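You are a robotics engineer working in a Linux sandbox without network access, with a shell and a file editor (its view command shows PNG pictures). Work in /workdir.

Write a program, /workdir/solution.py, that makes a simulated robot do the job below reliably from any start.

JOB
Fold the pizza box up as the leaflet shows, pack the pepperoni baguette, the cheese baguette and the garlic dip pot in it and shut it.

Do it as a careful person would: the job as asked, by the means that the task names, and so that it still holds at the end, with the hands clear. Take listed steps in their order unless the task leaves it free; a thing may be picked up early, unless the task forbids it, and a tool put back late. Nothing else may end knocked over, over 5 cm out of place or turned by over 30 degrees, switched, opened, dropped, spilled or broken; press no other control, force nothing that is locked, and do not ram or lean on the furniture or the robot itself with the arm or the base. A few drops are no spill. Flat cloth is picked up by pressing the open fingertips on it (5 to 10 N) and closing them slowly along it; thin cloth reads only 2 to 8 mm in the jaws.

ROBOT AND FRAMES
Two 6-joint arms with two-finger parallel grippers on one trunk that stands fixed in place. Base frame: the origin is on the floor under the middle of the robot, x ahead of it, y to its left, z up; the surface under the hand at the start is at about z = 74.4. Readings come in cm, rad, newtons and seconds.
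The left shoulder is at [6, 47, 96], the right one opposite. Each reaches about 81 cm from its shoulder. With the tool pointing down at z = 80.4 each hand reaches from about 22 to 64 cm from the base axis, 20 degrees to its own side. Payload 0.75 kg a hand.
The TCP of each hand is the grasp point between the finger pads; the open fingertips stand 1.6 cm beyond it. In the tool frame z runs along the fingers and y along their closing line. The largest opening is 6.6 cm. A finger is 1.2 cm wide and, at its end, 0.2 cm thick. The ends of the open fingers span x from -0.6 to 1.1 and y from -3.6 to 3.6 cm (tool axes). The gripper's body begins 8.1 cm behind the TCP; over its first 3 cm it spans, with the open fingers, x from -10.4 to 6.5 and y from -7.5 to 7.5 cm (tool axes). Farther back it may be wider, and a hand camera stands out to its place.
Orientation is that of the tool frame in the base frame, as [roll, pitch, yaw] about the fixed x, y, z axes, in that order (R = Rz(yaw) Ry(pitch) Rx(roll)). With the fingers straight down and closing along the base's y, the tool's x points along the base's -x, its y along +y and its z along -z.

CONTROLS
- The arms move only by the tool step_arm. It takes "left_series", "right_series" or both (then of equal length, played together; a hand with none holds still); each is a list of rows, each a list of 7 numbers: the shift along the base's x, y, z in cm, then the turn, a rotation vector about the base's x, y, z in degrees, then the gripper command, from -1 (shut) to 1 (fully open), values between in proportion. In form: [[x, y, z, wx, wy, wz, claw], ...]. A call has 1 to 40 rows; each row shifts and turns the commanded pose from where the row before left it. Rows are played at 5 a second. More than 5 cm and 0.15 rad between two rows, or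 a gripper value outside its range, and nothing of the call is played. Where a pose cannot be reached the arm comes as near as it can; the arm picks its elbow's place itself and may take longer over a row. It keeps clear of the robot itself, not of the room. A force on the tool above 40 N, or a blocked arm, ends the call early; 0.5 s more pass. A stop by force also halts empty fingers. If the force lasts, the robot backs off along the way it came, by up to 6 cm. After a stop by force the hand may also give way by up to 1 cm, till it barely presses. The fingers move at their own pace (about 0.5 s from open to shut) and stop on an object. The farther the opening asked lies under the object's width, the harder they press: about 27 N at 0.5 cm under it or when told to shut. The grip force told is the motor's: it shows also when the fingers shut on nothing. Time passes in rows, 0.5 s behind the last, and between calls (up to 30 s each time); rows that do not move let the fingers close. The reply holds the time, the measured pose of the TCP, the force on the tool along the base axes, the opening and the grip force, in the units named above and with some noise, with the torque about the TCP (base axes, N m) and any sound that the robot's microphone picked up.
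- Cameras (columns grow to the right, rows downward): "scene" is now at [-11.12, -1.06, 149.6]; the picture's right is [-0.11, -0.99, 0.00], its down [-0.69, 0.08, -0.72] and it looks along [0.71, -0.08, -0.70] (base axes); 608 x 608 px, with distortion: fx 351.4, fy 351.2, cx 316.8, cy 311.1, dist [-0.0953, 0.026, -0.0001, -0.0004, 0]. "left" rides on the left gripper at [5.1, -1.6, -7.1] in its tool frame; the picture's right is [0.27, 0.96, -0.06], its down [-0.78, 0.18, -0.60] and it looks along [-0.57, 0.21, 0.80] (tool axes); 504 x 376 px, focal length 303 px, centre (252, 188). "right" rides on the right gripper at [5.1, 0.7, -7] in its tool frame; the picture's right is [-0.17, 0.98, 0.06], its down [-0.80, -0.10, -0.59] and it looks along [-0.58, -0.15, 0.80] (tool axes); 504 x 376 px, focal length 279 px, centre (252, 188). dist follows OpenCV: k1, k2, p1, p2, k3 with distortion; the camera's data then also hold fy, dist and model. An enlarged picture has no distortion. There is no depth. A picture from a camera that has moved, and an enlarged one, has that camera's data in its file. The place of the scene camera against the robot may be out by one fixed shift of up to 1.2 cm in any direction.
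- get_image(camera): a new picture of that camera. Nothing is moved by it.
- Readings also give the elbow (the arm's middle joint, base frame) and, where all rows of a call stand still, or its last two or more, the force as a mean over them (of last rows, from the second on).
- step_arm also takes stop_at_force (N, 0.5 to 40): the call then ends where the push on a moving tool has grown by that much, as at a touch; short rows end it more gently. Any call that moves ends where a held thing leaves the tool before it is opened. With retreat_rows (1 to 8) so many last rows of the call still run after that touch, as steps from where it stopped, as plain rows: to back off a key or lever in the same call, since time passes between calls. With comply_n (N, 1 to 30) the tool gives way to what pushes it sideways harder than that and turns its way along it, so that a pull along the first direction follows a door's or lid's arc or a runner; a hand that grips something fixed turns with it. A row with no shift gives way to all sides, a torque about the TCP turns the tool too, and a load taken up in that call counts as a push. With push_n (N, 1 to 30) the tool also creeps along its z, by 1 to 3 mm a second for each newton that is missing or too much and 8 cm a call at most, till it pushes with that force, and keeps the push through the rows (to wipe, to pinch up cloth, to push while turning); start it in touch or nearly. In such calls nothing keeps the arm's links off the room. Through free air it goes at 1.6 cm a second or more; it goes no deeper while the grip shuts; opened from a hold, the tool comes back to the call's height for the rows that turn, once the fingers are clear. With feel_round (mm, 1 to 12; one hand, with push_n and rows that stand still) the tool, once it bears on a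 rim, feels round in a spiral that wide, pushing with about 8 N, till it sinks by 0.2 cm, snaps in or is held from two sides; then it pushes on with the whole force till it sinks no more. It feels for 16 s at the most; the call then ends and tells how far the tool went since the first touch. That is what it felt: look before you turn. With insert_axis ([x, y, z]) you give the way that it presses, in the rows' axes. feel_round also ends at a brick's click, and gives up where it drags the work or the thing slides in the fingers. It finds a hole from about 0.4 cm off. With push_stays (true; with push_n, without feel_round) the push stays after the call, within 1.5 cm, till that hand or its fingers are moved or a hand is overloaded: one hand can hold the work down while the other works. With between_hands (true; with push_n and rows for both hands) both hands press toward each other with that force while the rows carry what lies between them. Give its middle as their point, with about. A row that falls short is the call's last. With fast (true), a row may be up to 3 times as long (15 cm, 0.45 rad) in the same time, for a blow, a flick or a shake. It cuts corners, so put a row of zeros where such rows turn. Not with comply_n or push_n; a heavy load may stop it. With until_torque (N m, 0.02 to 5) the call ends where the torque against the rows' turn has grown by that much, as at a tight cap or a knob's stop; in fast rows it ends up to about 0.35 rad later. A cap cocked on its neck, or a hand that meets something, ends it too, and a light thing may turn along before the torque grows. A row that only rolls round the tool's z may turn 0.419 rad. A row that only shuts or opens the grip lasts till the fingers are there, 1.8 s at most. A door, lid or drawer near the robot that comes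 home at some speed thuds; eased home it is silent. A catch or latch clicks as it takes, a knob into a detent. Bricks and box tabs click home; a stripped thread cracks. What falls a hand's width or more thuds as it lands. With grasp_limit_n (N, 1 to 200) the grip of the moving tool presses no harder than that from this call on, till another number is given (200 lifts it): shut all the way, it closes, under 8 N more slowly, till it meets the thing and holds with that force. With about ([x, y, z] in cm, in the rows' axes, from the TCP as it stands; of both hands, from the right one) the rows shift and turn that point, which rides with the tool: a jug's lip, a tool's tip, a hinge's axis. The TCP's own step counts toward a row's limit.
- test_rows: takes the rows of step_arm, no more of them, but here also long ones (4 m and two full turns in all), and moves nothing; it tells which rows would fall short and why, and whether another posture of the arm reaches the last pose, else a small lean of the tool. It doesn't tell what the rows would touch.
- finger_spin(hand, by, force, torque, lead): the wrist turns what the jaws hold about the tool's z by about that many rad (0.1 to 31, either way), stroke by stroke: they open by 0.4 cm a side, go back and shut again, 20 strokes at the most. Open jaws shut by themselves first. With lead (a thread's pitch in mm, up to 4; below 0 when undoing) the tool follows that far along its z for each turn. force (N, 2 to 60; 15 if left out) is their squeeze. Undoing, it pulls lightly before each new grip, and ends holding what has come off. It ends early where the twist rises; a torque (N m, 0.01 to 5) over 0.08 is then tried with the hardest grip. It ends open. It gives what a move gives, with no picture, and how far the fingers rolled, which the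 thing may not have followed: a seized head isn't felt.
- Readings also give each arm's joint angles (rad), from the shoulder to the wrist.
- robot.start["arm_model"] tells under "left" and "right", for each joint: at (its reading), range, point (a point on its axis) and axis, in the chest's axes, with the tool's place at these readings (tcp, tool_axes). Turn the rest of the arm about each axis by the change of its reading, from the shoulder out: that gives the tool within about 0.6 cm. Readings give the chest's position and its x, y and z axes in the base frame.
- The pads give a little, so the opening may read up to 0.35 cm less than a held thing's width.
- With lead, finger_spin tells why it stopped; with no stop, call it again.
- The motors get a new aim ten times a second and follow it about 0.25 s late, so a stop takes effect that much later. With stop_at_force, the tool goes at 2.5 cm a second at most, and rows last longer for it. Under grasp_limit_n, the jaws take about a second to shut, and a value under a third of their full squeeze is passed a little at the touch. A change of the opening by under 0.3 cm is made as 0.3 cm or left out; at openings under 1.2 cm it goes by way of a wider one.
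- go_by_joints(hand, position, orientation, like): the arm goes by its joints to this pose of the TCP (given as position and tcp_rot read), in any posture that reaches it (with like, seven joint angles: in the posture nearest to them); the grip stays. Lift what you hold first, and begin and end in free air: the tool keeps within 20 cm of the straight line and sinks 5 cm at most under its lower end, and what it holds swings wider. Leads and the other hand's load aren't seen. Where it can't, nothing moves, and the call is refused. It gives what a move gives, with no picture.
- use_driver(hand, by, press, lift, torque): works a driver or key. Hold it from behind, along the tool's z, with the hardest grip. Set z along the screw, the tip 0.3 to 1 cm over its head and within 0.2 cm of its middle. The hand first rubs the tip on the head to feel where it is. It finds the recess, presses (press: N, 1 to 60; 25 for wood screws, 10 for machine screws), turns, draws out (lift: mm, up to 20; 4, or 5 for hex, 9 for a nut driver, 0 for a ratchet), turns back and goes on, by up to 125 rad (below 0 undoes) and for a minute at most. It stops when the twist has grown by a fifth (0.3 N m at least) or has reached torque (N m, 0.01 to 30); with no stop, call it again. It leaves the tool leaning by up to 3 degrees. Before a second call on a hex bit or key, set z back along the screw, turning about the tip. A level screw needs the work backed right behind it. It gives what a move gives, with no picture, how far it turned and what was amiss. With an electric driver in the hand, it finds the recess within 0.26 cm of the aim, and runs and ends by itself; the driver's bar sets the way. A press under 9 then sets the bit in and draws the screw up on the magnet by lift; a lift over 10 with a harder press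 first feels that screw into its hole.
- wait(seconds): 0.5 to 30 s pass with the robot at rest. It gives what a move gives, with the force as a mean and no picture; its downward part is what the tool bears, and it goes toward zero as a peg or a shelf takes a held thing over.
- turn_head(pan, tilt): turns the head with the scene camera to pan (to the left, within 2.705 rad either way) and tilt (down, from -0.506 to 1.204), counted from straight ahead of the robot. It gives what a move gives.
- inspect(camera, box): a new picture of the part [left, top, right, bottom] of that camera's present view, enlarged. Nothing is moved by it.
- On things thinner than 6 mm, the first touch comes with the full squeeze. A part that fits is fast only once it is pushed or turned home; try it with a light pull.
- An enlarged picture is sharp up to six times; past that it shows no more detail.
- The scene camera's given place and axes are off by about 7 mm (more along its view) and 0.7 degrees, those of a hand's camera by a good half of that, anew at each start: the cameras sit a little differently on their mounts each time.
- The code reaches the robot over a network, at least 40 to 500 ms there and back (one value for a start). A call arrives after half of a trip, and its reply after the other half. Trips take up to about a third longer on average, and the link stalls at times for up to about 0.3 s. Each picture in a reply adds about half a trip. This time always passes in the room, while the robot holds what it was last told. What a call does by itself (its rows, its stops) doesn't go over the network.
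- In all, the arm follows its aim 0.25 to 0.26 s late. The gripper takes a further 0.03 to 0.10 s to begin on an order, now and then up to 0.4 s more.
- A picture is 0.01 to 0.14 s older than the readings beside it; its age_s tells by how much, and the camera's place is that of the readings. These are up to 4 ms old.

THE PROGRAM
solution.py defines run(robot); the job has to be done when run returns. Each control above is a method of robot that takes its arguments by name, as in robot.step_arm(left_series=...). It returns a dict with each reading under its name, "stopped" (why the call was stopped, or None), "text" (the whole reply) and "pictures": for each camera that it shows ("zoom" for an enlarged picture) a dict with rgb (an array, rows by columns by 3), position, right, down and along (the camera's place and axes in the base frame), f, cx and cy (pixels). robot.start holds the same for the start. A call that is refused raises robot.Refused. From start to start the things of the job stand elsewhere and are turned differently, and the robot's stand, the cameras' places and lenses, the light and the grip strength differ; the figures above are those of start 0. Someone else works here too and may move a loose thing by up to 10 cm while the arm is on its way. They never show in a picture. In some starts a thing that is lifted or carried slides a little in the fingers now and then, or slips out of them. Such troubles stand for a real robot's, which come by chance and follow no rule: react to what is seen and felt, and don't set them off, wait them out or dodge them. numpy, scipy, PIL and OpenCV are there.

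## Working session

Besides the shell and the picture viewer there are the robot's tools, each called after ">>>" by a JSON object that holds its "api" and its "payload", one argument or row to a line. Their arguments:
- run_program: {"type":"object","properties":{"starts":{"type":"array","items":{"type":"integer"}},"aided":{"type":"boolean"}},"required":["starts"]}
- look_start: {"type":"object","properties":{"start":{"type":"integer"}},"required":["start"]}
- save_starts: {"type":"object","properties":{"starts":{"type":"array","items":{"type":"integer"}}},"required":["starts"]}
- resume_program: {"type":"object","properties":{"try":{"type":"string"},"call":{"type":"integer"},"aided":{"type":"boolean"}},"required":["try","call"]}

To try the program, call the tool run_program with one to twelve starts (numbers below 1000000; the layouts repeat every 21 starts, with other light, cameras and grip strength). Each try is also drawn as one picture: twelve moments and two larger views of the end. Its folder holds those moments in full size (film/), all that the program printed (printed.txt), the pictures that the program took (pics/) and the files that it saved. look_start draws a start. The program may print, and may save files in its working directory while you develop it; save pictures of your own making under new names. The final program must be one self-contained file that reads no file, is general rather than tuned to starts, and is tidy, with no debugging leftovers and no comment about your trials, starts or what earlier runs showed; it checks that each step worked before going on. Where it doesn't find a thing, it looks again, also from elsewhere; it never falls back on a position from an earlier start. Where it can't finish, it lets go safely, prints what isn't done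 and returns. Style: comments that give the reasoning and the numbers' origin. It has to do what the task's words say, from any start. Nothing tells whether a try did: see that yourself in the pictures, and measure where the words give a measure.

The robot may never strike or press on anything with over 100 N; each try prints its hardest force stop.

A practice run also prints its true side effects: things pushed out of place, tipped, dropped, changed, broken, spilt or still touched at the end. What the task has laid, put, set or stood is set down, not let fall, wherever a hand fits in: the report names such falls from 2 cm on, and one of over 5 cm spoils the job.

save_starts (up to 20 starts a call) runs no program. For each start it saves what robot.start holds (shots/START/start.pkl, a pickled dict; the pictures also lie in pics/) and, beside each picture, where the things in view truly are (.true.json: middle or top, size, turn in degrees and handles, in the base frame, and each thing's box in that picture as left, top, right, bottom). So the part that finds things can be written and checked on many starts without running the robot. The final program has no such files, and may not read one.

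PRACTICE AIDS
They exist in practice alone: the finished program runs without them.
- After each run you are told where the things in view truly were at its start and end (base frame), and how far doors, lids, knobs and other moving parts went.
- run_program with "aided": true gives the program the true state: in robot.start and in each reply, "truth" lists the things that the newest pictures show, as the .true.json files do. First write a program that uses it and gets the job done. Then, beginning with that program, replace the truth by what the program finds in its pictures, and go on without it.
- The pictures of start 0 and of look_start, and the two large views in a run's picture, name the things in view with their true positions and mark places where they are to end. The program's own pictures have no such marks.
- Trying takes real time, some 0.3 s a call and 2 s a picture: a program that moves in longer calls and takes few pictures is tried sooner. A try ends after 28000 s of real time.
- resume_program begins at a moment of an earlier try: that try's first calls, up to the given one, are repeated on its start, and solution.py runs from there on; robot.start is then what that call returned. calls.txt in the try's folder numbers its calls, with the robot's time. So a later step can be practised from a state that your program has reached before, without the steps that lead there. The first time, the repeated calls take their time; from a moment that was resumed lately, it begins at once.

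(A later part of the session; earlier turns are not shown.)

View /tmp/m.png

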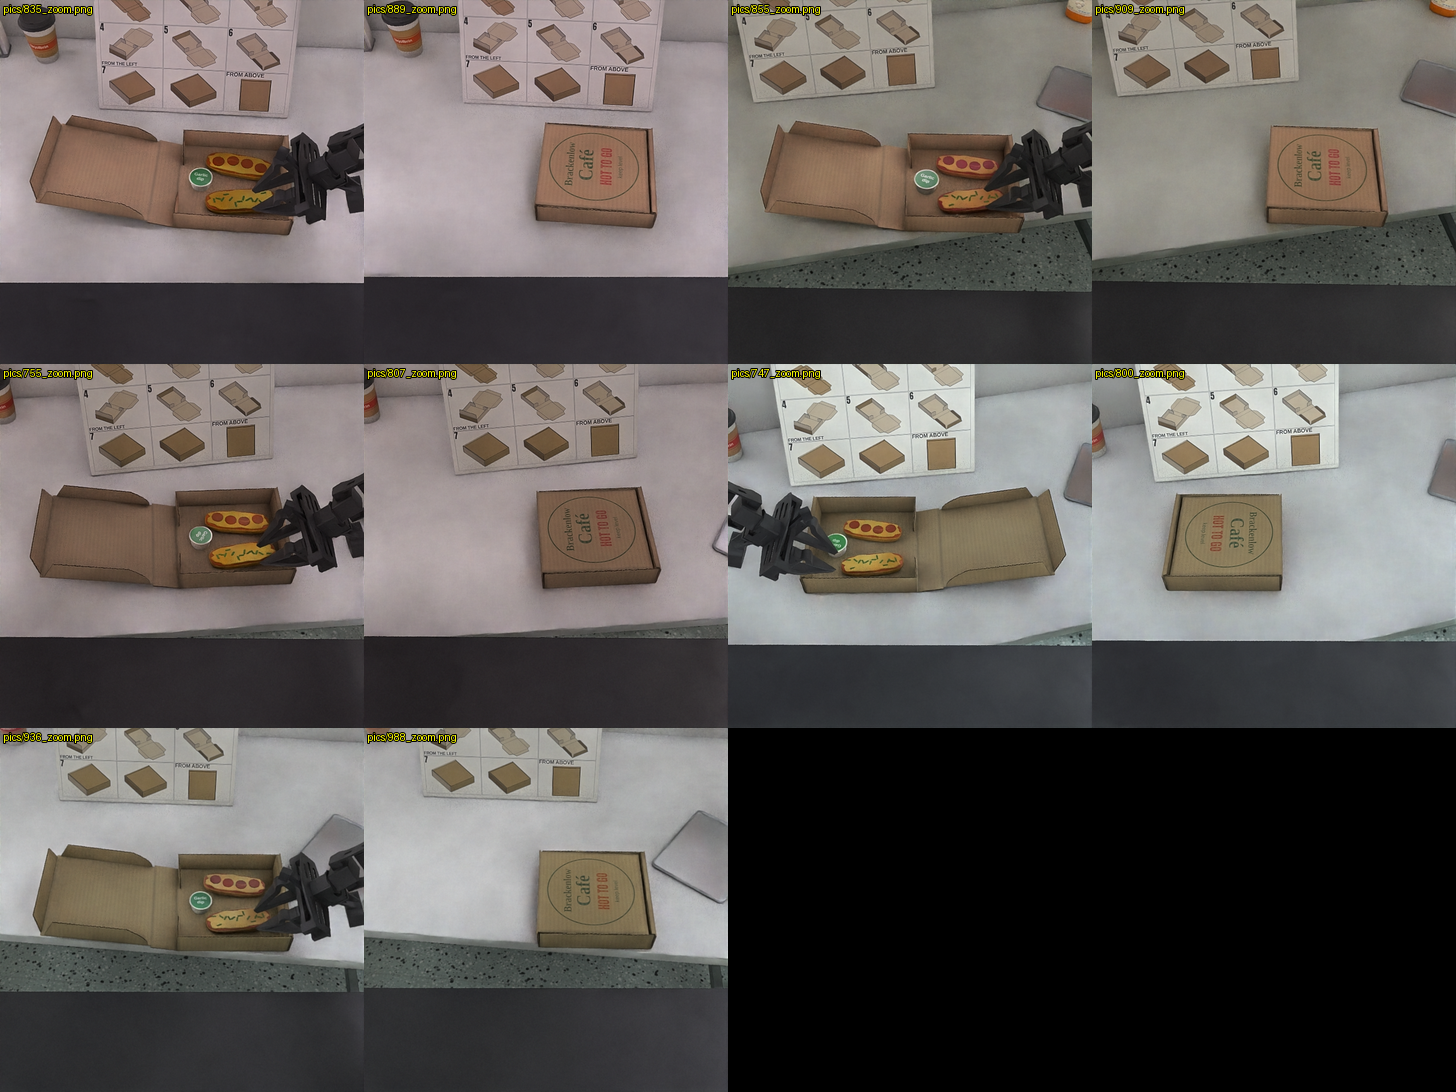

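```bash
cd /workdir && cat src/c_vision.py
```

```text
# -------------------------------------------------------------- the pictures

# Tint is red less blue, over the light. Card has 0.3 to 0.45; the table has none, even in shadow.
CARD_TINT = 0.17


class Picture:
    """A picture with its camera. Its colours are scaled so that the pale table comes out as (1, 1, 1)."""

    def __init__(self, data):
        self.position = np.array(data["position"], float)
        self.axes = np.array([data["right"], data["down"], data["along"]], float).T
        self.focal = np.array([data["f"], data.get("fy", data["f"])])
        self.centre = np.array([data["cx"], data["cy"]]) - 0.5
        self.distortion = data.get("dist", (0, 0))[:2]
        rgb = cv2.GaussianBlur(np.asarray(data["rgb"], np.float32), (0, 0), 0.8) + 1
        # Card, food and the black arms all have less blue in them than the table.
        self.rgb = rgb / np.median(rgb[rgb[..., 2] >= np.percentile(rgb[..., 2], 85)], axis=0)
        self.light = self.rgb.mean(2)
        self.warmth = self.rgb[..., 0] - self.rgb[..., 2]

    def seen_from(self, position, axes):
        other = copy.copy(self)
        other.position, other.axes = position, axes
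        return other

    def project(self, points):
        ray = (points - self.position) @ self.axes
        xy = np.clip(ray[..., :2] / np.maximum(ray[..., 2:], 0.1), -30, 30)
        r2 = (xy * xy).sum(-1, keepdims=True)
        return xy * (1 + self.distortion[0] * r2 + self.distortion[1] * r2 * r2) * self.focal + self.centre

    def silhouette(self, box):
        mask = np.zeros(self.light.shape, np.uint8)
        for corners in box.corners():
            cv2.fillConvexPoly(mask, cv2.convexHull(np.round(self.project(corners) * 8).astype(np.int32)), 1, shift=3)
        return mask

    def outline(self, box):
        """The rim samples that stand against the table: numbers, outer face (+-1), pixels, outward normals."""
        points, outward, normal = box.rim()
        pixels = self.project(points)
        along = self.project(points + 0.05 * np.cross(outward, normal)) - pixels
        across = np.c_[along[:, 1], -along[:, 0]] / (np.linalg.norm(along, axis=1, keepdims=True) + 1e-9)
        across *= np.sign(((self.project(points + 0.05 * outward) - pixels) * across).sum(1, keepdims=True))
        face = np.sign(((self.project(points + 0.05 * normal) - pixels) * across).sum(1, keepdims=True))
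        pixels = self.project(points + face * normal * CARD / 2)
        beyond = pixels[:, None] + np.array([2.5, 5, 8])[:, None] * across[:, None]
        free = np.flatnonzero(~sample(self.silhouette(box), beyond, outside=1).any(1))
        return free, face[free], pixels[free], across[free]

    def card_edges(self, pixels, across, radius):
        """How far out along each normal warm card gives way to grey table, and where it does at all."""
        steps = np.arange(-radius - 4, radius + 4.1, 0.5)
        lines = pixels[:, None] + steps[:, None] * across[:, None]
        light, warmth = sample(self.light, lines), sample(self.warmth, lines)
        tint = warmth / (light + 0.05)
        # The black arms have at most a third of the light of the table.
        border = (tint[:, :-16] > CARD_TINT) & (tint[:, 16:] < 0.6 * tint[:, :-16]) & (light[:, 16:] > 0.42)
        drop = border * np.maximum(warmth[:, 7:-9] - warmth[:, 9:-7] + light[:, 9:-7] - light[:, 7:-9], 0)
        # The edge is the middle of the steepest drop.
        near_peak = drop ** 2 * (abs(np.arange(drop.shape[1]) - drop.argmax(1)[:, None]) <= 3) + 1e-12
        return near_peak @ steps[8:-8] / near_peak.sum(1), drop.max(1) > 0.04


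def sample(image, pixels, outside=0):
    """An image's values at a grid of pixels."""
    if not pixels.size:
        return np.zeros(pixels.shape[:2], image.dtype)
    pixels = pixels.astype(np.float32)
    return cv2.remap(image, pixels[..., 0], pixels[..., 1], cv2.INTER_LINEAR, borderValue=outside)


def align(views, sigma, radii, more=lambda x: []):
    """Find the unknowns x (expected within sigma of 0) that lay the box's outline on the card's edges.

    views(x) lists (picture, box) pairs; more(x) gives further errors in pixels. The edges are
    sought within each of the radii (px) in turn. Returns x and the share of the outline that fits.
    """
    sigma = np.asarray(sigma, float)
    x = np.zeros(len(sigma))
    for radius in radii:
        matches, expected = [], 0
        for picture, box in views(x):
            numbers, face, pixels, across = picture.outline(box)
            out, found = picture.card_edges(pixels, across, radius)
            matches.append((numbers[found], face[found], across[found], ((pixels * across).sum(1) + out)[found]))
            expected += (sample(picture.light, (pixels + 4 * across)[None]) > 0.42).sum()

        def errors(x):
            parts = []
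            for (picture, box), (numbers, face, across, target) in zip(views(x), matches):
                points, _, normal = box.rim()
                pixels = picture.project(points[numbers] + face * normal[numbers] * CARD / 2)
                parts.append((pixels * across).sum(1) - target)
            return np.concatenate(parts + [more(x)])

        error = errors(x)
        slopes = np.array([errors(x + 1e-3 * change) - error for change in np.diag(sigma)]).T / 1e-3
        step = np.zeros(len(x))
        # Reweighted least squares. Neighbouring samples err alike, so each counts as good to 2 px only.
        for scale in np.geomspace(radius, max(radius / 8, 1), 6):
            weighted = slopes.T / (1 + ((error + slopes @ step) / scale) ** 2) / 2 ** 2
            step = -np.linalg.solve(weighted @ slopes + np.eye(len(x)), weighted @ error + x / sigma)
        x = x + step * sigma
    return x, (abs(error + slopes @ step) < 2).sum() / max(expected, 1)


class Plan:
    """A grid of square cells on a level plane, for looking at the table from above."""

    def __init__(self, z, low=(5, -85), high=(90, 75), cell=0.5):
        self.low, self.cell = np.array(low, float), cell
        xs, ys = (np.arange(a, b, cell) for a, b in zip(low, high))
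        self.points = np.dstack([*np.meshgrid(xs, ys), np.full((len(ys), len(xs)), z)])

    def view(self, picture):
        return sample(picture.rgb, picture.project(self.points))

    def cells(self, points):
        return (np.asarray(points)[..., :2] - self.low) / self.cell

    def depth(self, mask):
        """How far (cm) each cell lies inside a mask; negative outside it."""
        return self.cell * (cv2.distanceTransform(mask, cv2.DIST_L2, 5) - cv2.distanceTransform(1 - mask, cv2.DIST_L2, 5))

    def disc(self, radius):
        return cv2.getStructuringElement(cv2.MORPH_ELLIPSE, (2 * round(radius / self.cell) + 1,) * 2)


def search(picture, box, yaws, reach):
    """The box shifted (by up to `reach`) and turned to where its silhouette best covers card."""
    plan = Plan(box.origin[2], box.origin[:2] - 50, box.origin[:2] + 50)
    rgb = plan.view(picture)
    tint = (rgb[..., 0] - rgb[..., 2]) / (rgb.mean(2) + 0.05)
    # Card counts for, bare table against, and what is dark (arms, deck, floor) not at all.
    card = ((tint > CARD_TINT) & (tint < 0.8)).astype(np.float32) - ((tint < 0.12) & (rgb.mean(2) > 0.55))
    margin = int(reach / plan.cell)
    card = np.pad(card, margin)
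    pixels, best = picture.project(plan.points), (-np.inf, None)
    for yaw in yaws:
        inside = sample(picture.silhouette(box.moved(yaw=yaw)), pixels)
        pattern = 2 * inside.astype(np.float32) - cv2.dilate(inside, plan.disc(2.5))
        _, score, _, at = cv2.minMaxLoc(cv2.matchTemplate(card, pattern, cv2.TM_CCORR))
        if score > best[0]:
            best = score, box.moved(np.r_[(np.array(at) - margin) * plan.cell, 0], yaw)
    return best[1]


def fit_blank(picture, box, radii):
    """Fit the flat blank's place, the table's height and the camera's tilt, which its known size gives."""
    def views(x):
        return [(picture.seen_from(picture.position, rot([x[4], x[5], 0]) @ picture.axes), box.moved(x[:3], x[3]))]

    x, fit = align(views, [3, 3, 2, 5, 0.012, 0.012], radii)
    return fit, views(x)[0][1], rot([x[4], x[5], 0])


def find_blank(picture):
    """The flat blank, whichever way round it lies, and the share of its outline that fits."""
    guesses = (search(picture, Box((42, 0, 74.4), 0, lid_side), range(-90, 90, 3), 40) for lid_side in (1, -1))
    return max((fit_blank(picture, guess, (8, 5, 3, 3))[:2] for guess in guesses), key=lambda found: found[0])


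def fit_box(picture, box, radii):
    """Fit the box's place, and within a few degrees its folds, to its outline against the table."""
    def views(x):
        return [(picture, box.moved((*x[:2], 0), x[2], {name: box.angles[name] + change
                                                        for name, change in zip(CREASES, x[3:])}))]

    # Only back wall and lid together are long enough for their outline to tell their fold.
    x, fit = align(views, [2, 2, 5] + [{"back wall": 6, "lid": 0.1}.get(name, 0.7) for name in CREASES], radii)
    return fit, views(x)[0][1]


def likeliest(picture, boxes):
    """Of several guesses at the folds, the one that the picture bears out best.

    Its silhouette has to cover card and leave the table free, and those of its cut
    edges that face the camera have to lie on the dark lines that the flutes make.
    """
    tint = picture.warmth / (picture.light + 0.05)
    card = (tint > CARD_TINT).astype(np.float32) * (picture.light > 0.25) - (tint < 0.12) * (picture.light > 0.42)
    around = cv2.morphologyEx(picture.light, cv2.MORPH_CLOSE, np.ones((7, 7)))
    lines = cv2.GaussianBlur(np.minimum((1 - picture.light / around) / 0.12, 1), (0, 0), 1.2)
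    # A line has to stand out from the card's grain. Along the table every edge casts one, which says nothing.
    within = cv2.erode(cv2.morphologyEx((card > 0).astype(np.uint8), cv2.MORPH_CLOSE, np.ones((7, 7))), np.ones((15, 15)))
    lines = (lines - 1.4 * np.median(lines[within > 0])) * within
    pixel_area = (np.linalg.norm(boxes[0].origin - picture.position) / picture.focal[0]) ** 2

    def score(box):
        points, outward, _ = box.rim()
        facing = np.clip(outward @ unit(picture.position - box.origin), 0, 0.6) * RIM_CUT
        on_lines = sample(lines, picture.project(points)[None])[0] @ facing
        return 2 * on_lines + pixel_area * card[picture.silhouette(box) > 0].sum()

    return max(boxes, key=score)


def hand_view(picture, hand, q, errors):
    """The picture of a hand's camera, taken at the readings q, from where the camera truly was."""
    read_tcp, read_axes, _ = forward(hand, q)
    tcp, axes, _ = forward(hand, q + errors[:6])
    return picture.seen_from(tcp + errors[6:9] + axes @ ((picture.position - read_tcp) @ read_axes + errors[9:12]),
                             axes @ rot(errors[12:15]) @ read_axes.T @ picture.axes)


def calibrate(hand, shots):
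    """An arm's errors, from pictures of the flat blank; shots lists (picture, joint readings, blank)."""
    def in_tool_frame(errors):
        picture, q, _ = shots[0]
        tcp, axes, _ = forward(hand, q)
        picture = hand_view(picture, hand, q, np.r_[np.zeros(9), errors[9:]])
        return picture.seen_from((picture.position - tcp) @ axes, axes.T @ picture.axes)

    # The fingers are what stays dark in all pictures. How far their ends reach
    # in five directions each ties the camera to the fingertips.
    light = np.percentile([picture.light for picture, _, _ in shots], 75, axis=0)
    camera, ends = in_tool_frame(np.zeros(18)), []
    for s in (-1, 1):
        corners = np.array([(x, s * y, 1.55) for x in (-0.27, 0.77) for y in (3.3, 3.45)])
        pixel = camera.project(corners).mean(0)
        ahead = pixel - camera.project(corners + (0, 0.2 * s, -1)).mean(0)
        left, top = np.maximum(pixel.astype(int) - 45, 0)
        window = light[top:top + 90, left:left + 90]
        dark = (window < np.percentile(window, (8, 70)).mean()).astype(np.uint8)
        finger = np.argwhere(cv2.morphologyEx(dark, cv2.MORPH_OPEN, np.ones((2, 2))))[:, ::-1] + (left, top)
        for angle in np.arctan2(ahead[1], ahead[0]) + np.radians([-50, -25, 0, 25, 50]):
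            direction = np.array([np.cos(angle), np.sin(angle)])
            ends.append((corners, direction, (finger @ direction).max(initial=-1e3) + 0.3))

    def fingertips(errors):
        """These are good to half a pixel, so they count four times as much as an edge."""
        camera = in_tool_frame(errors)
        return [4 * ((camera.project(corners + errors[15:]) @ direction).max() - seen) for corners, direction, seen in ends]

    # Expected: the first joints within a degree and the wrist's within three; the scene
    # camera's own error as a shift; the camera on its bracket as the robot's data say.
    sigma = [0.015] * 3 + [0.05] * 3 + [1.5] * 3 + [0.5] * 3 + [0.008] * 3 + [0.25] * 3
    return align(lambda errors: [(hand_view(picture, hand, q, errors), box) for picture, q, box in shots],
                 sigma, (45, 45, 30, 20, 12, 6, 4, 3), fingertips)


class Table:
    """How much room there is on the table round the box."""

    def __init__(self, picture, box):
        self.plan = plan = Plan(box.origin[2])
        rgb = plan.view(picture)
        light = rgb.mean(2)
        covered = cv2.dilate(sample(picture.silhouette(box), picture.project(plan.points)), plan.disc(1.5)) > 0
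        # The table is pale, grey and smooth; the floor is dim, greenish and speckled; the white leaflet has an outline.
        bare = ((light > 0.5) & (np.ptp(rgb, axis=2) < 0.12 * light) & ((rgb[..., 1] < 1.025 * light) | (light > 0.85))
                & (cv2.morphologyEx(light, cv2.MORPH_GRADIENT, np.ones((3, 3))) < 0.09 * light))
        parts = cv2.connectedComponents(cv2.morphologyEx((bare | covered).astype(np.uint8), cv2.MORPH_OPEN, plan.disc(2)))[1]
        free = parts == np.median(parts[covered])
        wide = cv2.morphologyEx((free & ~covered).astype(np.uint8), cv2.MORPH_OPEN, plan.disc(2))
        top = np.zeros(light.shape, np.uint8)
        cv2.fillConvexPoly(top, cv2.convexHull(np.argwhere(wide.T)), 1)
        # The smallest thing is 4.5 cm across. What is grey and less than 9 cm across is a shadow.
        patches = cv2.morphologyEx(top * ~free, cv2.MORPH_OPEN, plan.disc(1.5))
        coloured = ((np.ptp(rgb, axis=2) > 0.2 * light) & (light > 0.3)).astype(np.uint8)
        telling = (cv2.erode(patches * coloured, plan.disc(0.5)) | cv2.erode(patches, plan.disc(4.5))) > 0
        numbers = cv2.connectedComponents(patches)[1]
        things = np.isin(numbers, numbers[telling]).astype(np.uint8)
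        # The pot may stand too close to the box to show as a patch of its own.
        for pot in find_food([picture], box, POT):
            cv2.circle(things, plan.cells(box.place((*pot.centre, 0))).round().astype(int), round(2.5 / plan.cell), 1, -1)
        self.room = -plan.depth(things)
        # The smooth part ends 0.7 cm short of the edge.
        self.inside = plan.depth(top) + 0.7

    def at(self, points):
        """How far the points are from the nearest thing, and how far inside the table's edge."""
        cells = self.plan.cells(points).reshape(1, -1, 2)
        return sample(self.room, cells)[0], sample(self.inside, cells, outside=-20)[0]


PEPPERONI, CHEESE, POT = "pepperoni baguette", "cheese baguette", "garlic dip pot"
# A thing in the box frame: its middle, its length's turn from y, its width, and how red or green it is.
Food = namedtuple("Food", "centre yaw width colour")


def patches(plan, mask, convex):
    """The separate things in a mask, each as its core and its whole patch."""
    # Filling the outline takes in toppings and print; wearing it down by 1 cm parts neighbours that touch.
    filled = np.zeros(mask.shape, np.uint8)
    closed = cv2.morphologyEx(mask.astype(np.uint8), cv2.MORPH_CLOSE, plan.disc(0.2))
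    for outline in cv2.findContours(closed, cv2.RETR_EXTERNAL, cv2.CHAIN_APPROX_NONE)[0]:
        cv2.fillPoly(filled, [cv2.convexHull(outline) if convex else outline], 1)
    count, numbers = cv2.connectedComponents(cv2.erode(filled, plan.disc(1)))
    for number in range(1, count):
        yield numbers == number, cv2.dilate((numbers == number).astype(np.uint8), plan.disc(1))


def find_food(pictures, box, name):
    """All that has the colour and size of a baguette, or of the pot's green lid, within the arms' reach."""
    plan = Plan(box.origin[2] + (2.3 if name == POT else 1.6), (15, -75), (85, 65), 0.15)
    red, green, blue = np.max([plan.view(picture) for picture in pictures], 0).transpose(2, 0, 1)
    light = (red + green + blue) / 3 + 0.05
    if name == POT:
        # The lid is glossy: under a highlight only a trace of its green is left.
        colour = tint = (green - np.maximum(red, blue)) / light
        limits, lengths = [0.04], (3, 7.5)
    else:
        # This is 0.3 for cheese and 0.8 for pepperoni.
        colour = np.clip((red - green) / np.maximum(red - blue, 0.1), 0, 1)
        # Bread is only about 0.15 warmer than the card round it, so the limit between them has to be sought.
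        tint = 2 * red - green - blue
        limits, lengths = np.arange(0.2, 1.1, 0.05), (8, 17)
    candidates = []
    for limit in limits:
        for core, patch in patches(plan, tint > limit, convex=name == POT):
            points = box.local(plan.points[patch > 0])[:, :2]
            axes = np.linalg.eigh(np.cov(points.T))[1]
            width, length = np.ptp(points @ axes, axis=0)
            # Toppings and print set food apart from a bottle of one colour.
            low, high = np.percentile(colour[core], (15, 80))
            if 3 < width < 7 and lengths[0] < length < lengths[1] and high > 1.15 * low:
                rim, around = patch > cv2.erode(patch, plan.disc(0.45)), cv2.dilate(patch, plan.disc(0.45)) > patch
                contrast = np.percentile(tint[rim], 25) - np.percentile(tint[around], 75)
                yaw = np.degrees(np.arctan2(axes[1, 1], axes[0, 1])) % 180 - 90
                candidates.append((contrast, Food(points.mean(0), yaw, width, high)))
    found = []
    for contrast, food in sorted(candidates, key=lambda candidate: -candidate[0]):
        if (name == POT or contrast > 0.04) and all(np.linalg.norm(food.centre - other.centre) > 3.5 for other in found):
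            found.append(food)
    return found
```

```bash
cd /workdir && cat src/d_rig.py
```

```text
# ------------------------------------------------- moving in the box's frame

# A pose of a hand in the box frame. `point` is the place of one fingertip (finger = -1 or 1
# along the attitude's y) or of their middle (0), `push` the force that the hand is to exert,
# and `shut` has the jaws squeeze while what they hold keeps them `width` apart.
Spot = namedtuple("Spot", "point attitude width finger push shut", defaults=(0, (0, 0, 0), False))

# Corners of the hand from its fingertips (tool axes): the finger rail, the bracket, the camera, the wrist.
HULL = np.array([(x, y, z) for z in (-9.6, -12.6)
                 for x, y in ((2, 7.5), (2, -7.5), (-2, 7.5), (-2, -7.5), (2, 0), (-6, 0), (-10.6, 2), (-10.6, -2))]
                + [(6.3, 2.5, -8), (6.3, -2.5, -8), (0, 0, -17), (0, 0, -21.5)])
# The robot's deck ends at x = 17.7 and z = 83.3; its own guard wants 3.5 cm more.
DECK_X, DECK_Z = 21.2, 86.8
DOWN = np.diag([-1.0, 1.0, -1.0])


def jaws_x(lean=0.0, yaw=0.0, tilt=0.0):
    """Jaws closing along the box's x; with lean > 0 the fingers point toward the lid's end."""
    return turn(Z, yaw) @ turn(Y, tilt) @ turn(X, lean) @ np.array([Y, X, -Z]).T


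def jaws_y(lean=0.0, tilt=0.0):
    """Jaws closing along the box's y; with tilt < 0 the fingers point away from the robot."""
    return turn(X, lean) @ turn(Y, tilt) @ DOWN


def between(lower, upper, push=(0, 0, 0)):
    """The spot that has a fingertip at each of two points, the second nearer to the lid's end."""
    _, y, z = np.subtract(upper, lower)
    return Spot(np.asarray(lower, float), jaws_y(np.degrees(np.arctan2(z, y))), np.hypot(y, z), -1, push)


class Rig:
    """The robot, with what it has found out about its arms, its camera and the box."""

    def __init__(self, robot):
        self.robot = robot
        self.arms = [Arm(hand) for hand in HANDS]
        self.box = self.overview = self.table = None
        self.engaged = []               # the hands at the box, in the order of their coming
        self.camera_tilt = np.eye(3)    # turns the scene camera's given axes to its true ones
        self.untouched = False          # no hand has gone to the box since the last look at it
        self.clicks = 0
        self.take(robot.start)
        for arm in self.arms:
            arm.relax()

    @property
    def front(self):
        """The arm at the end of the front wall."""
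        return self.arms[self.box.lid_side > 0]

    @property
    def rear(self):
        """The arm at the end of the lid."""
        return self.arms[self.box.lid_side < 0]

    def fold(self, crease):
        return self.box.angles[crease]

    def take(self, reply):
        for arm in self.arms:
            arm.read(reply)
        self.clicks += str(reply.get("heard")).count("click")
        return reply

    def wait(self, seconds):
        self.take(self.robot.wait(seconds=seconds))

    def play(self, *paths, **options):
        """Play the paths together; tell whether they ran to their end."""
        series = {path.arm.name + "_series": path.arm.rows(path.samples) for path in paths}
        count = max(map(len, series.values()))
        for rows in series.values():
            rows += [[0.0] * 6 + rows[-1][6:]] * (count - len(rows))
        for first in range(0, count, 40):
            reply = self.take(self.robot.step_arm(
                **{name: rows[first:first + 40] for name, rows in series.items()}, **options))
            if reply["stopped"] or any("out of reach" in key for key in reply):
                for arm in self.arms:
                    push = arm.push
                    if arm.name + "_series" in series:
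                        arm.relax()
                    elif reply["stopped"] and push.any():
                        # A stop takes the force off the holding hand as well.
                        arm.relax()
                        self.play(Path(arm).to(push=push, rows=3))
                return False
        return True

    def pose(self, spot, flip):
        """A spot as a sample of a path in the room."""
        tip = self.box.place(spot.point - spot.finger * spot.width / 2 * spot.attitude[:, 1])
        axes = self.box.basis @ spot.attitude * (flip, flip * self.box.lid_side, 1)
        return tip, axes, 0.0 if spot.shut else spot.width, self.box.basis @ spot.push

    def spot(self, arm, finger=0):
        """Where the hand is aimed now, with the opening that it has."""
        attitude = self.box.basis.T @ arm.aim[1] * (arm.flip, arm.flip * self.box.lid_side, 1)
        return Spot(self.box.local(arm.aim[0]) + finger * arm.opening / 2 * attitude[:, 1], attitude,
                    arm.opening, finger, arm.push @ self.box.basis, arm.width == 0)

    def miss(self, arm, spot):
        """How far the hand is from a spot."""
        return np.linalg.norm(arm.pose()[0] - self.pose(spot, arm.flip)[0])

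    def strain(self, arm, tip, axes, floor=1.7, walls=None):
        """By about how many cm a pose overstretches the arm or brings the hand too near to something."""
        q, hull = arm.joints(tip, axes), tip + HULL @ axes.T
        ground = self.box.origin[2]
        if walls is not None:
            ground = np.where(cdist(hull[:, :2], walls[:, :2]) < 2.5, walls[:, 2], ground).max(1)
        other_tip, other_axes = self.arms[arm is self.arms[0]].pose()
        stretch = np.linalg.norm(hull[-1] - arm.errors[6:9] - SHOULDER[arm.name])
        return np.maximum([
            # As the arm straightens, its joints' friction reads as ever more force and sets off stops.
            0.05 * (stretch - 54), stretch - 58.5, 20 * (q[1] - 1.18),
            # With the hand in line with the forearm, the wrist would have to spin.
            10 * (0.35 - q[4]), 10 * (q[4] - 2.1), 10 * (abs(q[3]) - 2.9), 10 * (abs(q[5]) - 2.75),
            np.minimum(DECK_X + arm.errors[6] - hull[:, 0], DECK_Z + arm.errors[8] - hull[:, 2]).max(),
            (ground + floor - hull[:, 2]).max(),
            3.7 - cdist(hull, other_tip + HULL @ other_axes.T).min()], 0).sum()

    def choose(self, arm, way, *choices, flips=(1, -1), walls=None):
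        """The arguments, one of each list of choices (best first), for which the arm can follow way(*arguments)."""
        best = np.inf, None, None
        for ranks in sorted(product(*(range(len(options)) for options in choices)), key=sum):
            if 0.2 * sum(ranks) >= best[0]:
                break
            arguments = [options[rank] for options, rank in zip(choices, ranks)]
            for flip in flips:
                poses = [self.pose(spot, flip)[:2] for spot in way(*arguments)]
                # Other things being equal, the bracket stays off the far side, where the leaflet stands.
                farthest = max(self.box.local(tip + HULL @ axes.T)[:, 0].max() for tip, axes in poses)
                # The wrist cannot roll on from one end of its range to the other.
                rolls = [arm.joints(*pose)[5] for pose in poses]
                cost = (3 * max(self.strain(arm, *pose, walls=walls) for pose in poses) + 0.2 * sum(ranks)
                        + 0.02 * np.clip(farthest - 15, 0, 10) + 0.01 * abs(rolls[0]) + 20 * any(abs(np.diff(rolls)) > 4))
                if cost < best[0]:
                    best = cost, arguments, flip
        arm.flip = best[2]
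        return best[1]

    def go(self, arm, *spots, step=0.8, rows=1, fresh=True, **options):
        """Go through the spots; if fresh, from where the hand is measured to be, which makes up for its lag."""
        if fresh:
            arm.carry_on()
        path = Path(arm)
        for spot in spots:
            path.to(*self.pose(spot, arm.flip), step=step, rows=rows)
        return self.play(path, **options)

    def settle(self, arm, spot, within=0.25):
        """Go to a spot, and correct until the hand is there."""
        # More than 1.5 cm is not the arm's lag: something is in the way, and is not to be forced.
        for _ in range(3):
            if not self.go(arm, spot, step=0.6) or not within < self.miss(arm, spot) < 1.5:
                break
        if self.miss(arm, spot) > within + 0.7:
            raise Retry(f"the {arm.name} hand does not get to its place")

    def travel(self, arm, tip, axes, width, height):
        """Rise to a height over the table, and swing over to above a pose."""
        level = self.box.origin[2] + height
        arm.relax()
        path = Path(arm)
        if path.tip[2] < level:
            path.to([*path.tip[:2], level])
        self.play(path.swing(np.array([*tip[:2], max(level, tip[2])]), axes, width))

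    def approach(self, arm, spot, height=11.0):
        """Come down on a spot from above."""
        tip, axes, width, _ = self.pose(spot, arm.flip)
        self.travel(arm, tip, axes, width, height)
        if self.untouched and not self.box_is_there():
            raise Retry("the box is no longer where it was seen")
        self.untouched = False
        self.engaged += [arm] * (arm not in self.engaged)
        self.go(arm, spot, step=1.5)
        if self.miss(arm, spot) > 1.2:
            raise Retry(f"the {arm.name} hand does not get to its place")

    def bear_down(self, arm, push):
        """With the fingers resting lightly on something, press on it."""
        arm.relax()
        self.play(Path(arm).to(push=self.box.basis @ push, rows=2))

    def hold(self, arm, x, y, leans, width=4.0, push=(0, 0, -15)):
        """Press the card on the table. The hand leans back toward its own arm, out of the other's way."""
        own = 1 if arm is self.front else -1

        def way(lean, yaw):
            return [Spot((x, y, z), jaws_x(own * lean, -own * yaw), width) for z in (2, 0.6)]

        above, on = way(*self.choose(arm, way, leans, (0, 10, 20, 30)))
        self.approach(arm, above)
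        self.go(arm, on, on._replace(push=(0, 0, -6)), step=0.5, rows=2)
        self.bear_down(arm, push)

    def pinch(self, arm, spot, thickness=CARD):
        """Shut the jaws at a spot and make sure that they hold card; the pads give by about 0.1 cm."""
        self.settle(arm, spot)
        self.go(arm, spot._replace(shut=True), rows=4)
        if not 0.08 < arm.opening < thickness + 0.4:
            raise Retry(f"the {arm.name} hand has not got the card")

    def withdraw(self, arm, width=None, back=0.0, up=7.0):
        """Take the force off, open, and draw back along the fingers and upward."""
        arm.relax()
        self.play(Path(arm).to(rows=2).to(width=width, rows=3))
        # A limit on the grip is lifted only now that the jaws are open.
        tip, axes = arm.aim
        self.play(Path(arm).to(tip - back * axes[:, 2] + up * Z, width=width, step=1.5), grasp_limit_n=200)
        self.engaged = [other for other in self.engaged if other is not arm]

    def park(self):
        """Let go, and take the hands out to the sides, where they hide nothing from the scene camera."""
        for arm in self.engaged[::-1]:
            self.withdraw(arm, width=min(arm.opening + 2, OPEN) if arm.width == 0 else None, back=1, up=6)
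        level = np.vstack(self.box.corners())[:, 2].max() + 6 if self.box else 0
        paths = []
        for arm, s in zip(self.arms, (1, -1)):
            rest = np.array([28, s * 58, 99])
            arm.relax()
            path = Path(arm)
            if arm.bent_back:
                self.play(path.to([*path.tip[:2], max(rest[2], level + 5)]))
                self.take(self.robot.go_by_joints(hand=arm.name, position=rest.tolist(), orientation=[np.pi, 0, np.pi],
                                                  like=np.insert(inverse(arm.name, rest, DOWN), 2, 0).tolist()))
            elif np.linalg.norm(path.tip - rest) > 5:
                paths.append(path.to([*path.tip[:2], max(path.tip[2], level, 87)]).swing(rest, DOWN))
        if paths:
            self.play(*paths)

    def picture(self, camera):
        picture = Picture(self.robot.get_image(camera=camera)["pictures"][camera])
        return picture.seen_from(picture.position, self.camera_tilt @ picture.axes) if camera == "scene" else picture

    def close_up(self, margin=16):
        """An enlarged picture of the box, with room round it for any panel that may still lie flat."""
        flat = Box(self.box.origin, self.box.yaw, self.box.lid_side)
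        return self.enlarged(np.vstack(self.box.corners() + flat.corners()), margin)

    def enlarged(self, points, margin=0):
        pixels = self.overview.project(points)
        corners = np.clip([pixels.min(0) - margin, pixels.max(0) + margin], 0, self.overview.light.shape[::-1])
        picture = Picture(self.robot.inspect(camera="scene", box=corners.astype(int).ravel().tolist())["pictures"]["zoom"])
        return picture.seen_from(picture.position, self.camera_tilt @ picture.axes)

    def box_is_there(self):
        return fit_box(self.close_up(), self.box, (3,))[0] > 0.4

    def expect(self, angles):
        self.box = self.box.moved(angles=angles)

    def survey(self, *groups):
        """Measure where the box lies. Each group maps creases to the folds that they may have."""
        for attempt in range(3):
            picture, box = self.close_up(16 + 50 * attempt), self.box
            if attempt:
                box = search(picture, box, range(-24 * attempt, 24 * attempt + 1, 2), 14)
            box = fit_box(picture, box, (14, 7, 4))[1]
            for group in groups:
                box = likeliest(picture, [box.moved(angles=zip(group, folds)) for folds in product(*group.values())])
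            fit, box = fit_box(picture, box, (6, 3, 3))
            if fit > 0.6:
                self.box, self.untouched = box, True
                return
        raise Failed("the box cannot be made out")

    def step_back(self, *groups):
        """Take the hands away and see what has come of their work."""
        self.park()
        self.survey(*(() if self.untouched else groups))

    def make_room_for(self, move):
        """Drag the box to where a move can be made, unless it goes nearly as well where the box lies."""
        for _ in range(4):
            self.table = Table(self.picture("scene"), self.box)
            goal = best_place(self, move)
            if goal is self.box:
                return
            self.attempt(partial(drag_box, goal=goal))

    def attempt(self, move, *groups):
        """Make a move and look; tell whether the move went through to its end."""
        try:
            move(self)
            through = True
        except Retry as trouble:
            print(f"Letting go and looking again: {trouble}.")
            through = False
        self.step_back(*groups)
        return through

    def perform(self, move, *groups):
        self.make_room_for(move)
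        # The margins in strain() add up to about 7 cm; beyond them the hand would run into something.
        return max(Rehearsal(self, self.box, move).worst.values()) < 7 and self.attempt(move, *groups)

    def until(self, crease, least, move, *groups, tries=4, before=None):
        """Repeat a move till the crease is seen to rest at `least` degrees or more."""
        for _ in range(tries):
            if self.fold(crease) >= least:
                return
            if before:
                before(self)
            self.perform(move, *groups)
        if self.fold(crease) < least:
            raise Failed(f"the {crease} stays at {self.fold(crease):.0f} degrees")
```

```bash
cd /workdir && cat src/d_setup.py
```

```text
# ---------------------------------------------------------------- setting up

# A hand's camera from the fingertips, and its line of sight (tool axes), near enough for aiming it.
CAMERA, GAZE = np.array([4.9, 0, -8.6]), unit([-0.58, 0, 0.8])


def look_for_blank(rig):
    """Find the blank, and by it the table's height and the true tilt of the scene camera."""
    rig.park()
    for pan, tilt in ((0, 0.95), (0.3, 0.85), (-0.3, 0.85)):
        rig.take(rig.robot.turn_head(pan=pan, tilt=tilt))
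        rig.overview = rig.picture("scene")
        fit, rig.box = find_blank(rig.overview)
        if fit > 0.5:
            fit, rig.box, camera_tilt = fit_blank(rig.close_up(), rig.box, (15, 8, 4, 3, 3))
            if fit > 0.6:
                rig.camera_tilt = camera_tilt
                return
    raise Failed("the flat box is not to be seen")


def viewpoint(rig, arm, attitude, height):
    """The spot from which the hand's camera has most of the blank's outline in view, near edges counting more."""
    outline = rig.box.rim()[0][RIM_CUT]

    def worth(spot):
        tip, axes = rig.pose(spot, arm.flip)[:2]
        rays = (outline - tip) @ axes - CAMERA
        distances = np.linalg.norm(rays, axis=1)
        # The camera sees about 35 degrees to each side.
        return ((rays @ GAZE > 0.82 * distances) / distances).sum() - 10 * rig.strain(arm, tip, axes, floor=7)

    return max((Spot((x, y, height), attitude, OPEN) for x in range(-15, 7, 3) for y in range(-27, 46, 3)), key=worth)


def calibrate_arm(rig, arm, shots):
    """Measure where an arm truly is, in the attitudes that it will work in; the pictures add to `shots`."""
    own = 1 if arm is rig.front else -1
    for _ in range(3):
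        box, new = rig.box, []
        for jaws, lean, arm.flip, height in (
                (jaws_y, 5, -1, 15), (jaws_y, 45, -1, 10), (jaws_x, 45, own, 14), (jaws_x, 15, own, 9),
                (jaws_y, 45, 1, 14), (jaws_y, 0, 1, 9), (jaws_x, 20, -own, 12)):
            rig.travel(arm, *rig.pose(viewpoint(rig, arm, jaws(own * lean), height), arm.flip)[:3], height)
            rig.wait(0.5)
            if arm.bent_back:
                rig.park()
            else:
                new.append((rig.picture(arm.name), arm.q, box))
        rig.step_back()
        # The pictures are worthless if someone has moved the blank meanwhile.
        if rig.box.apart(box) < 0.8:
            shots += new
            arm.errors, fit = calibrate(arm.name, shots)
            if fit > 0.5:
                return
    raise Failed(f"the {arm.name} hand's camera does not make out the box")


def set_up(rig):
    """Find the blank, measure the arms against it, and bring it to where both of them reach."""
    look_for_blank(rig)
    shots = {arm: [] for arm in rig.arms}
    for arm in rig.arms:
        calibrate_arm(rig, arm, shots[arm])
    found = rig.box
    rig.make_room_for(raise_ear)
    if rig.box.apart(found) > 9:
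        for arm in rig.arms:
            calibrate_arm(rig, arm, shots[arm])


# ----------------------------------------------------------- placing the box
#
# The shoulders are 94 cm apart and the deck is in the way below them, so each move
# can be made only within a hand's breadth of some place, and not all at the same one.

class Rehearsal(Rig):
    """Goes through a move in thought, and keeps the worst that the hands would meet (cm)."""

    def __init__(self, rig, box, move):
        vars(self).update(vars(rig), arms=[copy.copy(arm) for arm in rig.arms], box=box, engaged=[], untouched=False)
        self.worst = dict.fromkeys(self.arms, 0.0)
        with suppress(Retry):
            move(self)

    def play(self, *paths, **options):
        for path in paths:
            arm, (tip, axes, width, push) = path.arm, path.samples[-1]
            arm.q, arm.aim, arm.width, arm.opening, arm.push = arm.joints(tip, axes), (tip, axes), width, max(width, CARD), push
            hand = np.vstack([tip + np.outer((-0.5, 0.5), width * axes[:, 1]), tip + HULL @ axes.T])
            # The tray and the pot are less than 3 cm high.
            low = hand[:, 2] < self.box.origin[2] + 3.5
            room, inside = self.table.at(hand)
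            # Card that is pressed within 2.3 cm of the table's edge can seesaw over it.
            pressing = push[2] < -5 and tip[2] < self.box.origin[2] + 1
            self.worst[arm] = max(self.worst[arm], self.strain(arm, tip, axes) + np.max(1.5 - room[low], initial=0)
                                  + 3 * pressing * max(2.3 - inside[:2].min(), 0))
        return True

    def go(self, arm, *spots, **options):
        return all(self.play(Path(arm).to(*self.pose(spot, arm.flip), step=99)) for spot in spots)

    def miss(self, arm, spot):
        return 0

    def travel(self, *where):
        pass

    def wait(self, seconds):
        pass


def best_place(rig, move):
    """Where to drag the box next, so that the hands reach well, press on the table, and touch no other thing."""
    here = rig.box
    rim = here.local(here.rim()[0][RIM_CUT][::3])

    def room(first, last):
        """The box's least distance from another thing on a straight way."""
        return rig.table.at(np.linspace(first.place(rim), last.place(rim), 1 if first is last else 10))[0].min()

    def drawbacks(box):
        # Most moves go best at (42, -11), square to the robot. A drag has to be worth its while.
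        off = (box.origin[0] - 42) / 8, (box.origin[1] * box.lid_side + 11) / 20, box.yaw / 24
        return ((0.8 + np.sum(np.square(off))) * (box is not here) + 0.5 * max(3 - room(box, box), 0) ** 2
                + max(7 - rig.table.at(box.origin)[1][0], 0))

    places = [Box((x, y * here.lid_side, here.origin[2]), yaw, here.lid_side, here.angles)
              for x in np.arange(37.5, 52, 1.5) for y in range(-23, 8, 2) for yaw in range(-16, 17, 4)]
    enough = min(room(here, here) - 0.5, 1)
    open_ways = sorted((box for box in places if room(here, box) >= enough), key=here.apart)
    best = np.inf, here
    for box in [here] + sorted(places, key=drawbacks):
        cost = drawbacks(box)
        if cost >= best[0]:
            break
        cost += 3 * sum(Rehearsal(rig, box, move).worst.values())
        if cost < best[0]:
            # Where something lies in the straight way, go round it by another place.
            stops = [box] if box is here or box in open_ways else (stop for stop in open_ways if room(stop, box) >= enough + 0.3)
            best = next(((cost, stop) for stop in stops), best)
    return best[1]


def drag_box(rig, goal):
    """Take the box along under the fingertips, which grip the card better than the table does.

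    To turn it they have to be far apart; but a panel that hovers is pressed only where nothing else is in reach.
    """
    start = rig.box
    if rig.fold("front wall") > 80:
        pinch_front_wall(rig)
    else:
        rig.hold(rig.front, 0, -13 if rig.fold("front wall") < 5 else -7, (15, 22, 30), width=3, push=-9 * Z)
    # A leaning hand reaches 73 cm from its shoulder.
    on_base = rig.fold("back wall") > 3 and np.linalg.norm(start.place((0, 9, 0)) - SHOULDER[rig.rear.name]) < 73
    rig.hold(rig.rear, 0, 9 if on_base else 24, (20, 30, 10, 40), width=3, push=-9 * Z)
    held = [(arm, rig.spot(arm)) for arm in rig.arms]
    # In legs of 3 cm, each from the height that the hand has then, so that no force builds up.
    legs = int(max(np.linalg.norm(goal.place(spot.point) - start.place(spot.point)) for _, spot in held) / 3) + 1
    for share in np.linspace(0, 1, legs + 1)[1:]:
        rig.box, paths = start.moved(share * (goal.origin - start.origin), share * (goal.yaw - start.yaw)), []
        for arm, spot in held:
            arm.relax()
            tip, axes, width, push = rig.pose(spot, arm.flip)
            tip[2] = arm.aim[0][2]
            # The table's friction takes half of the pressing force.
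            paths.append(Path(arm).to(push=push - push[2] / 2 * unit(tip - arm.aim[0])).to(tip, axes, width, rows=5))
        rig.play(*paths)
```

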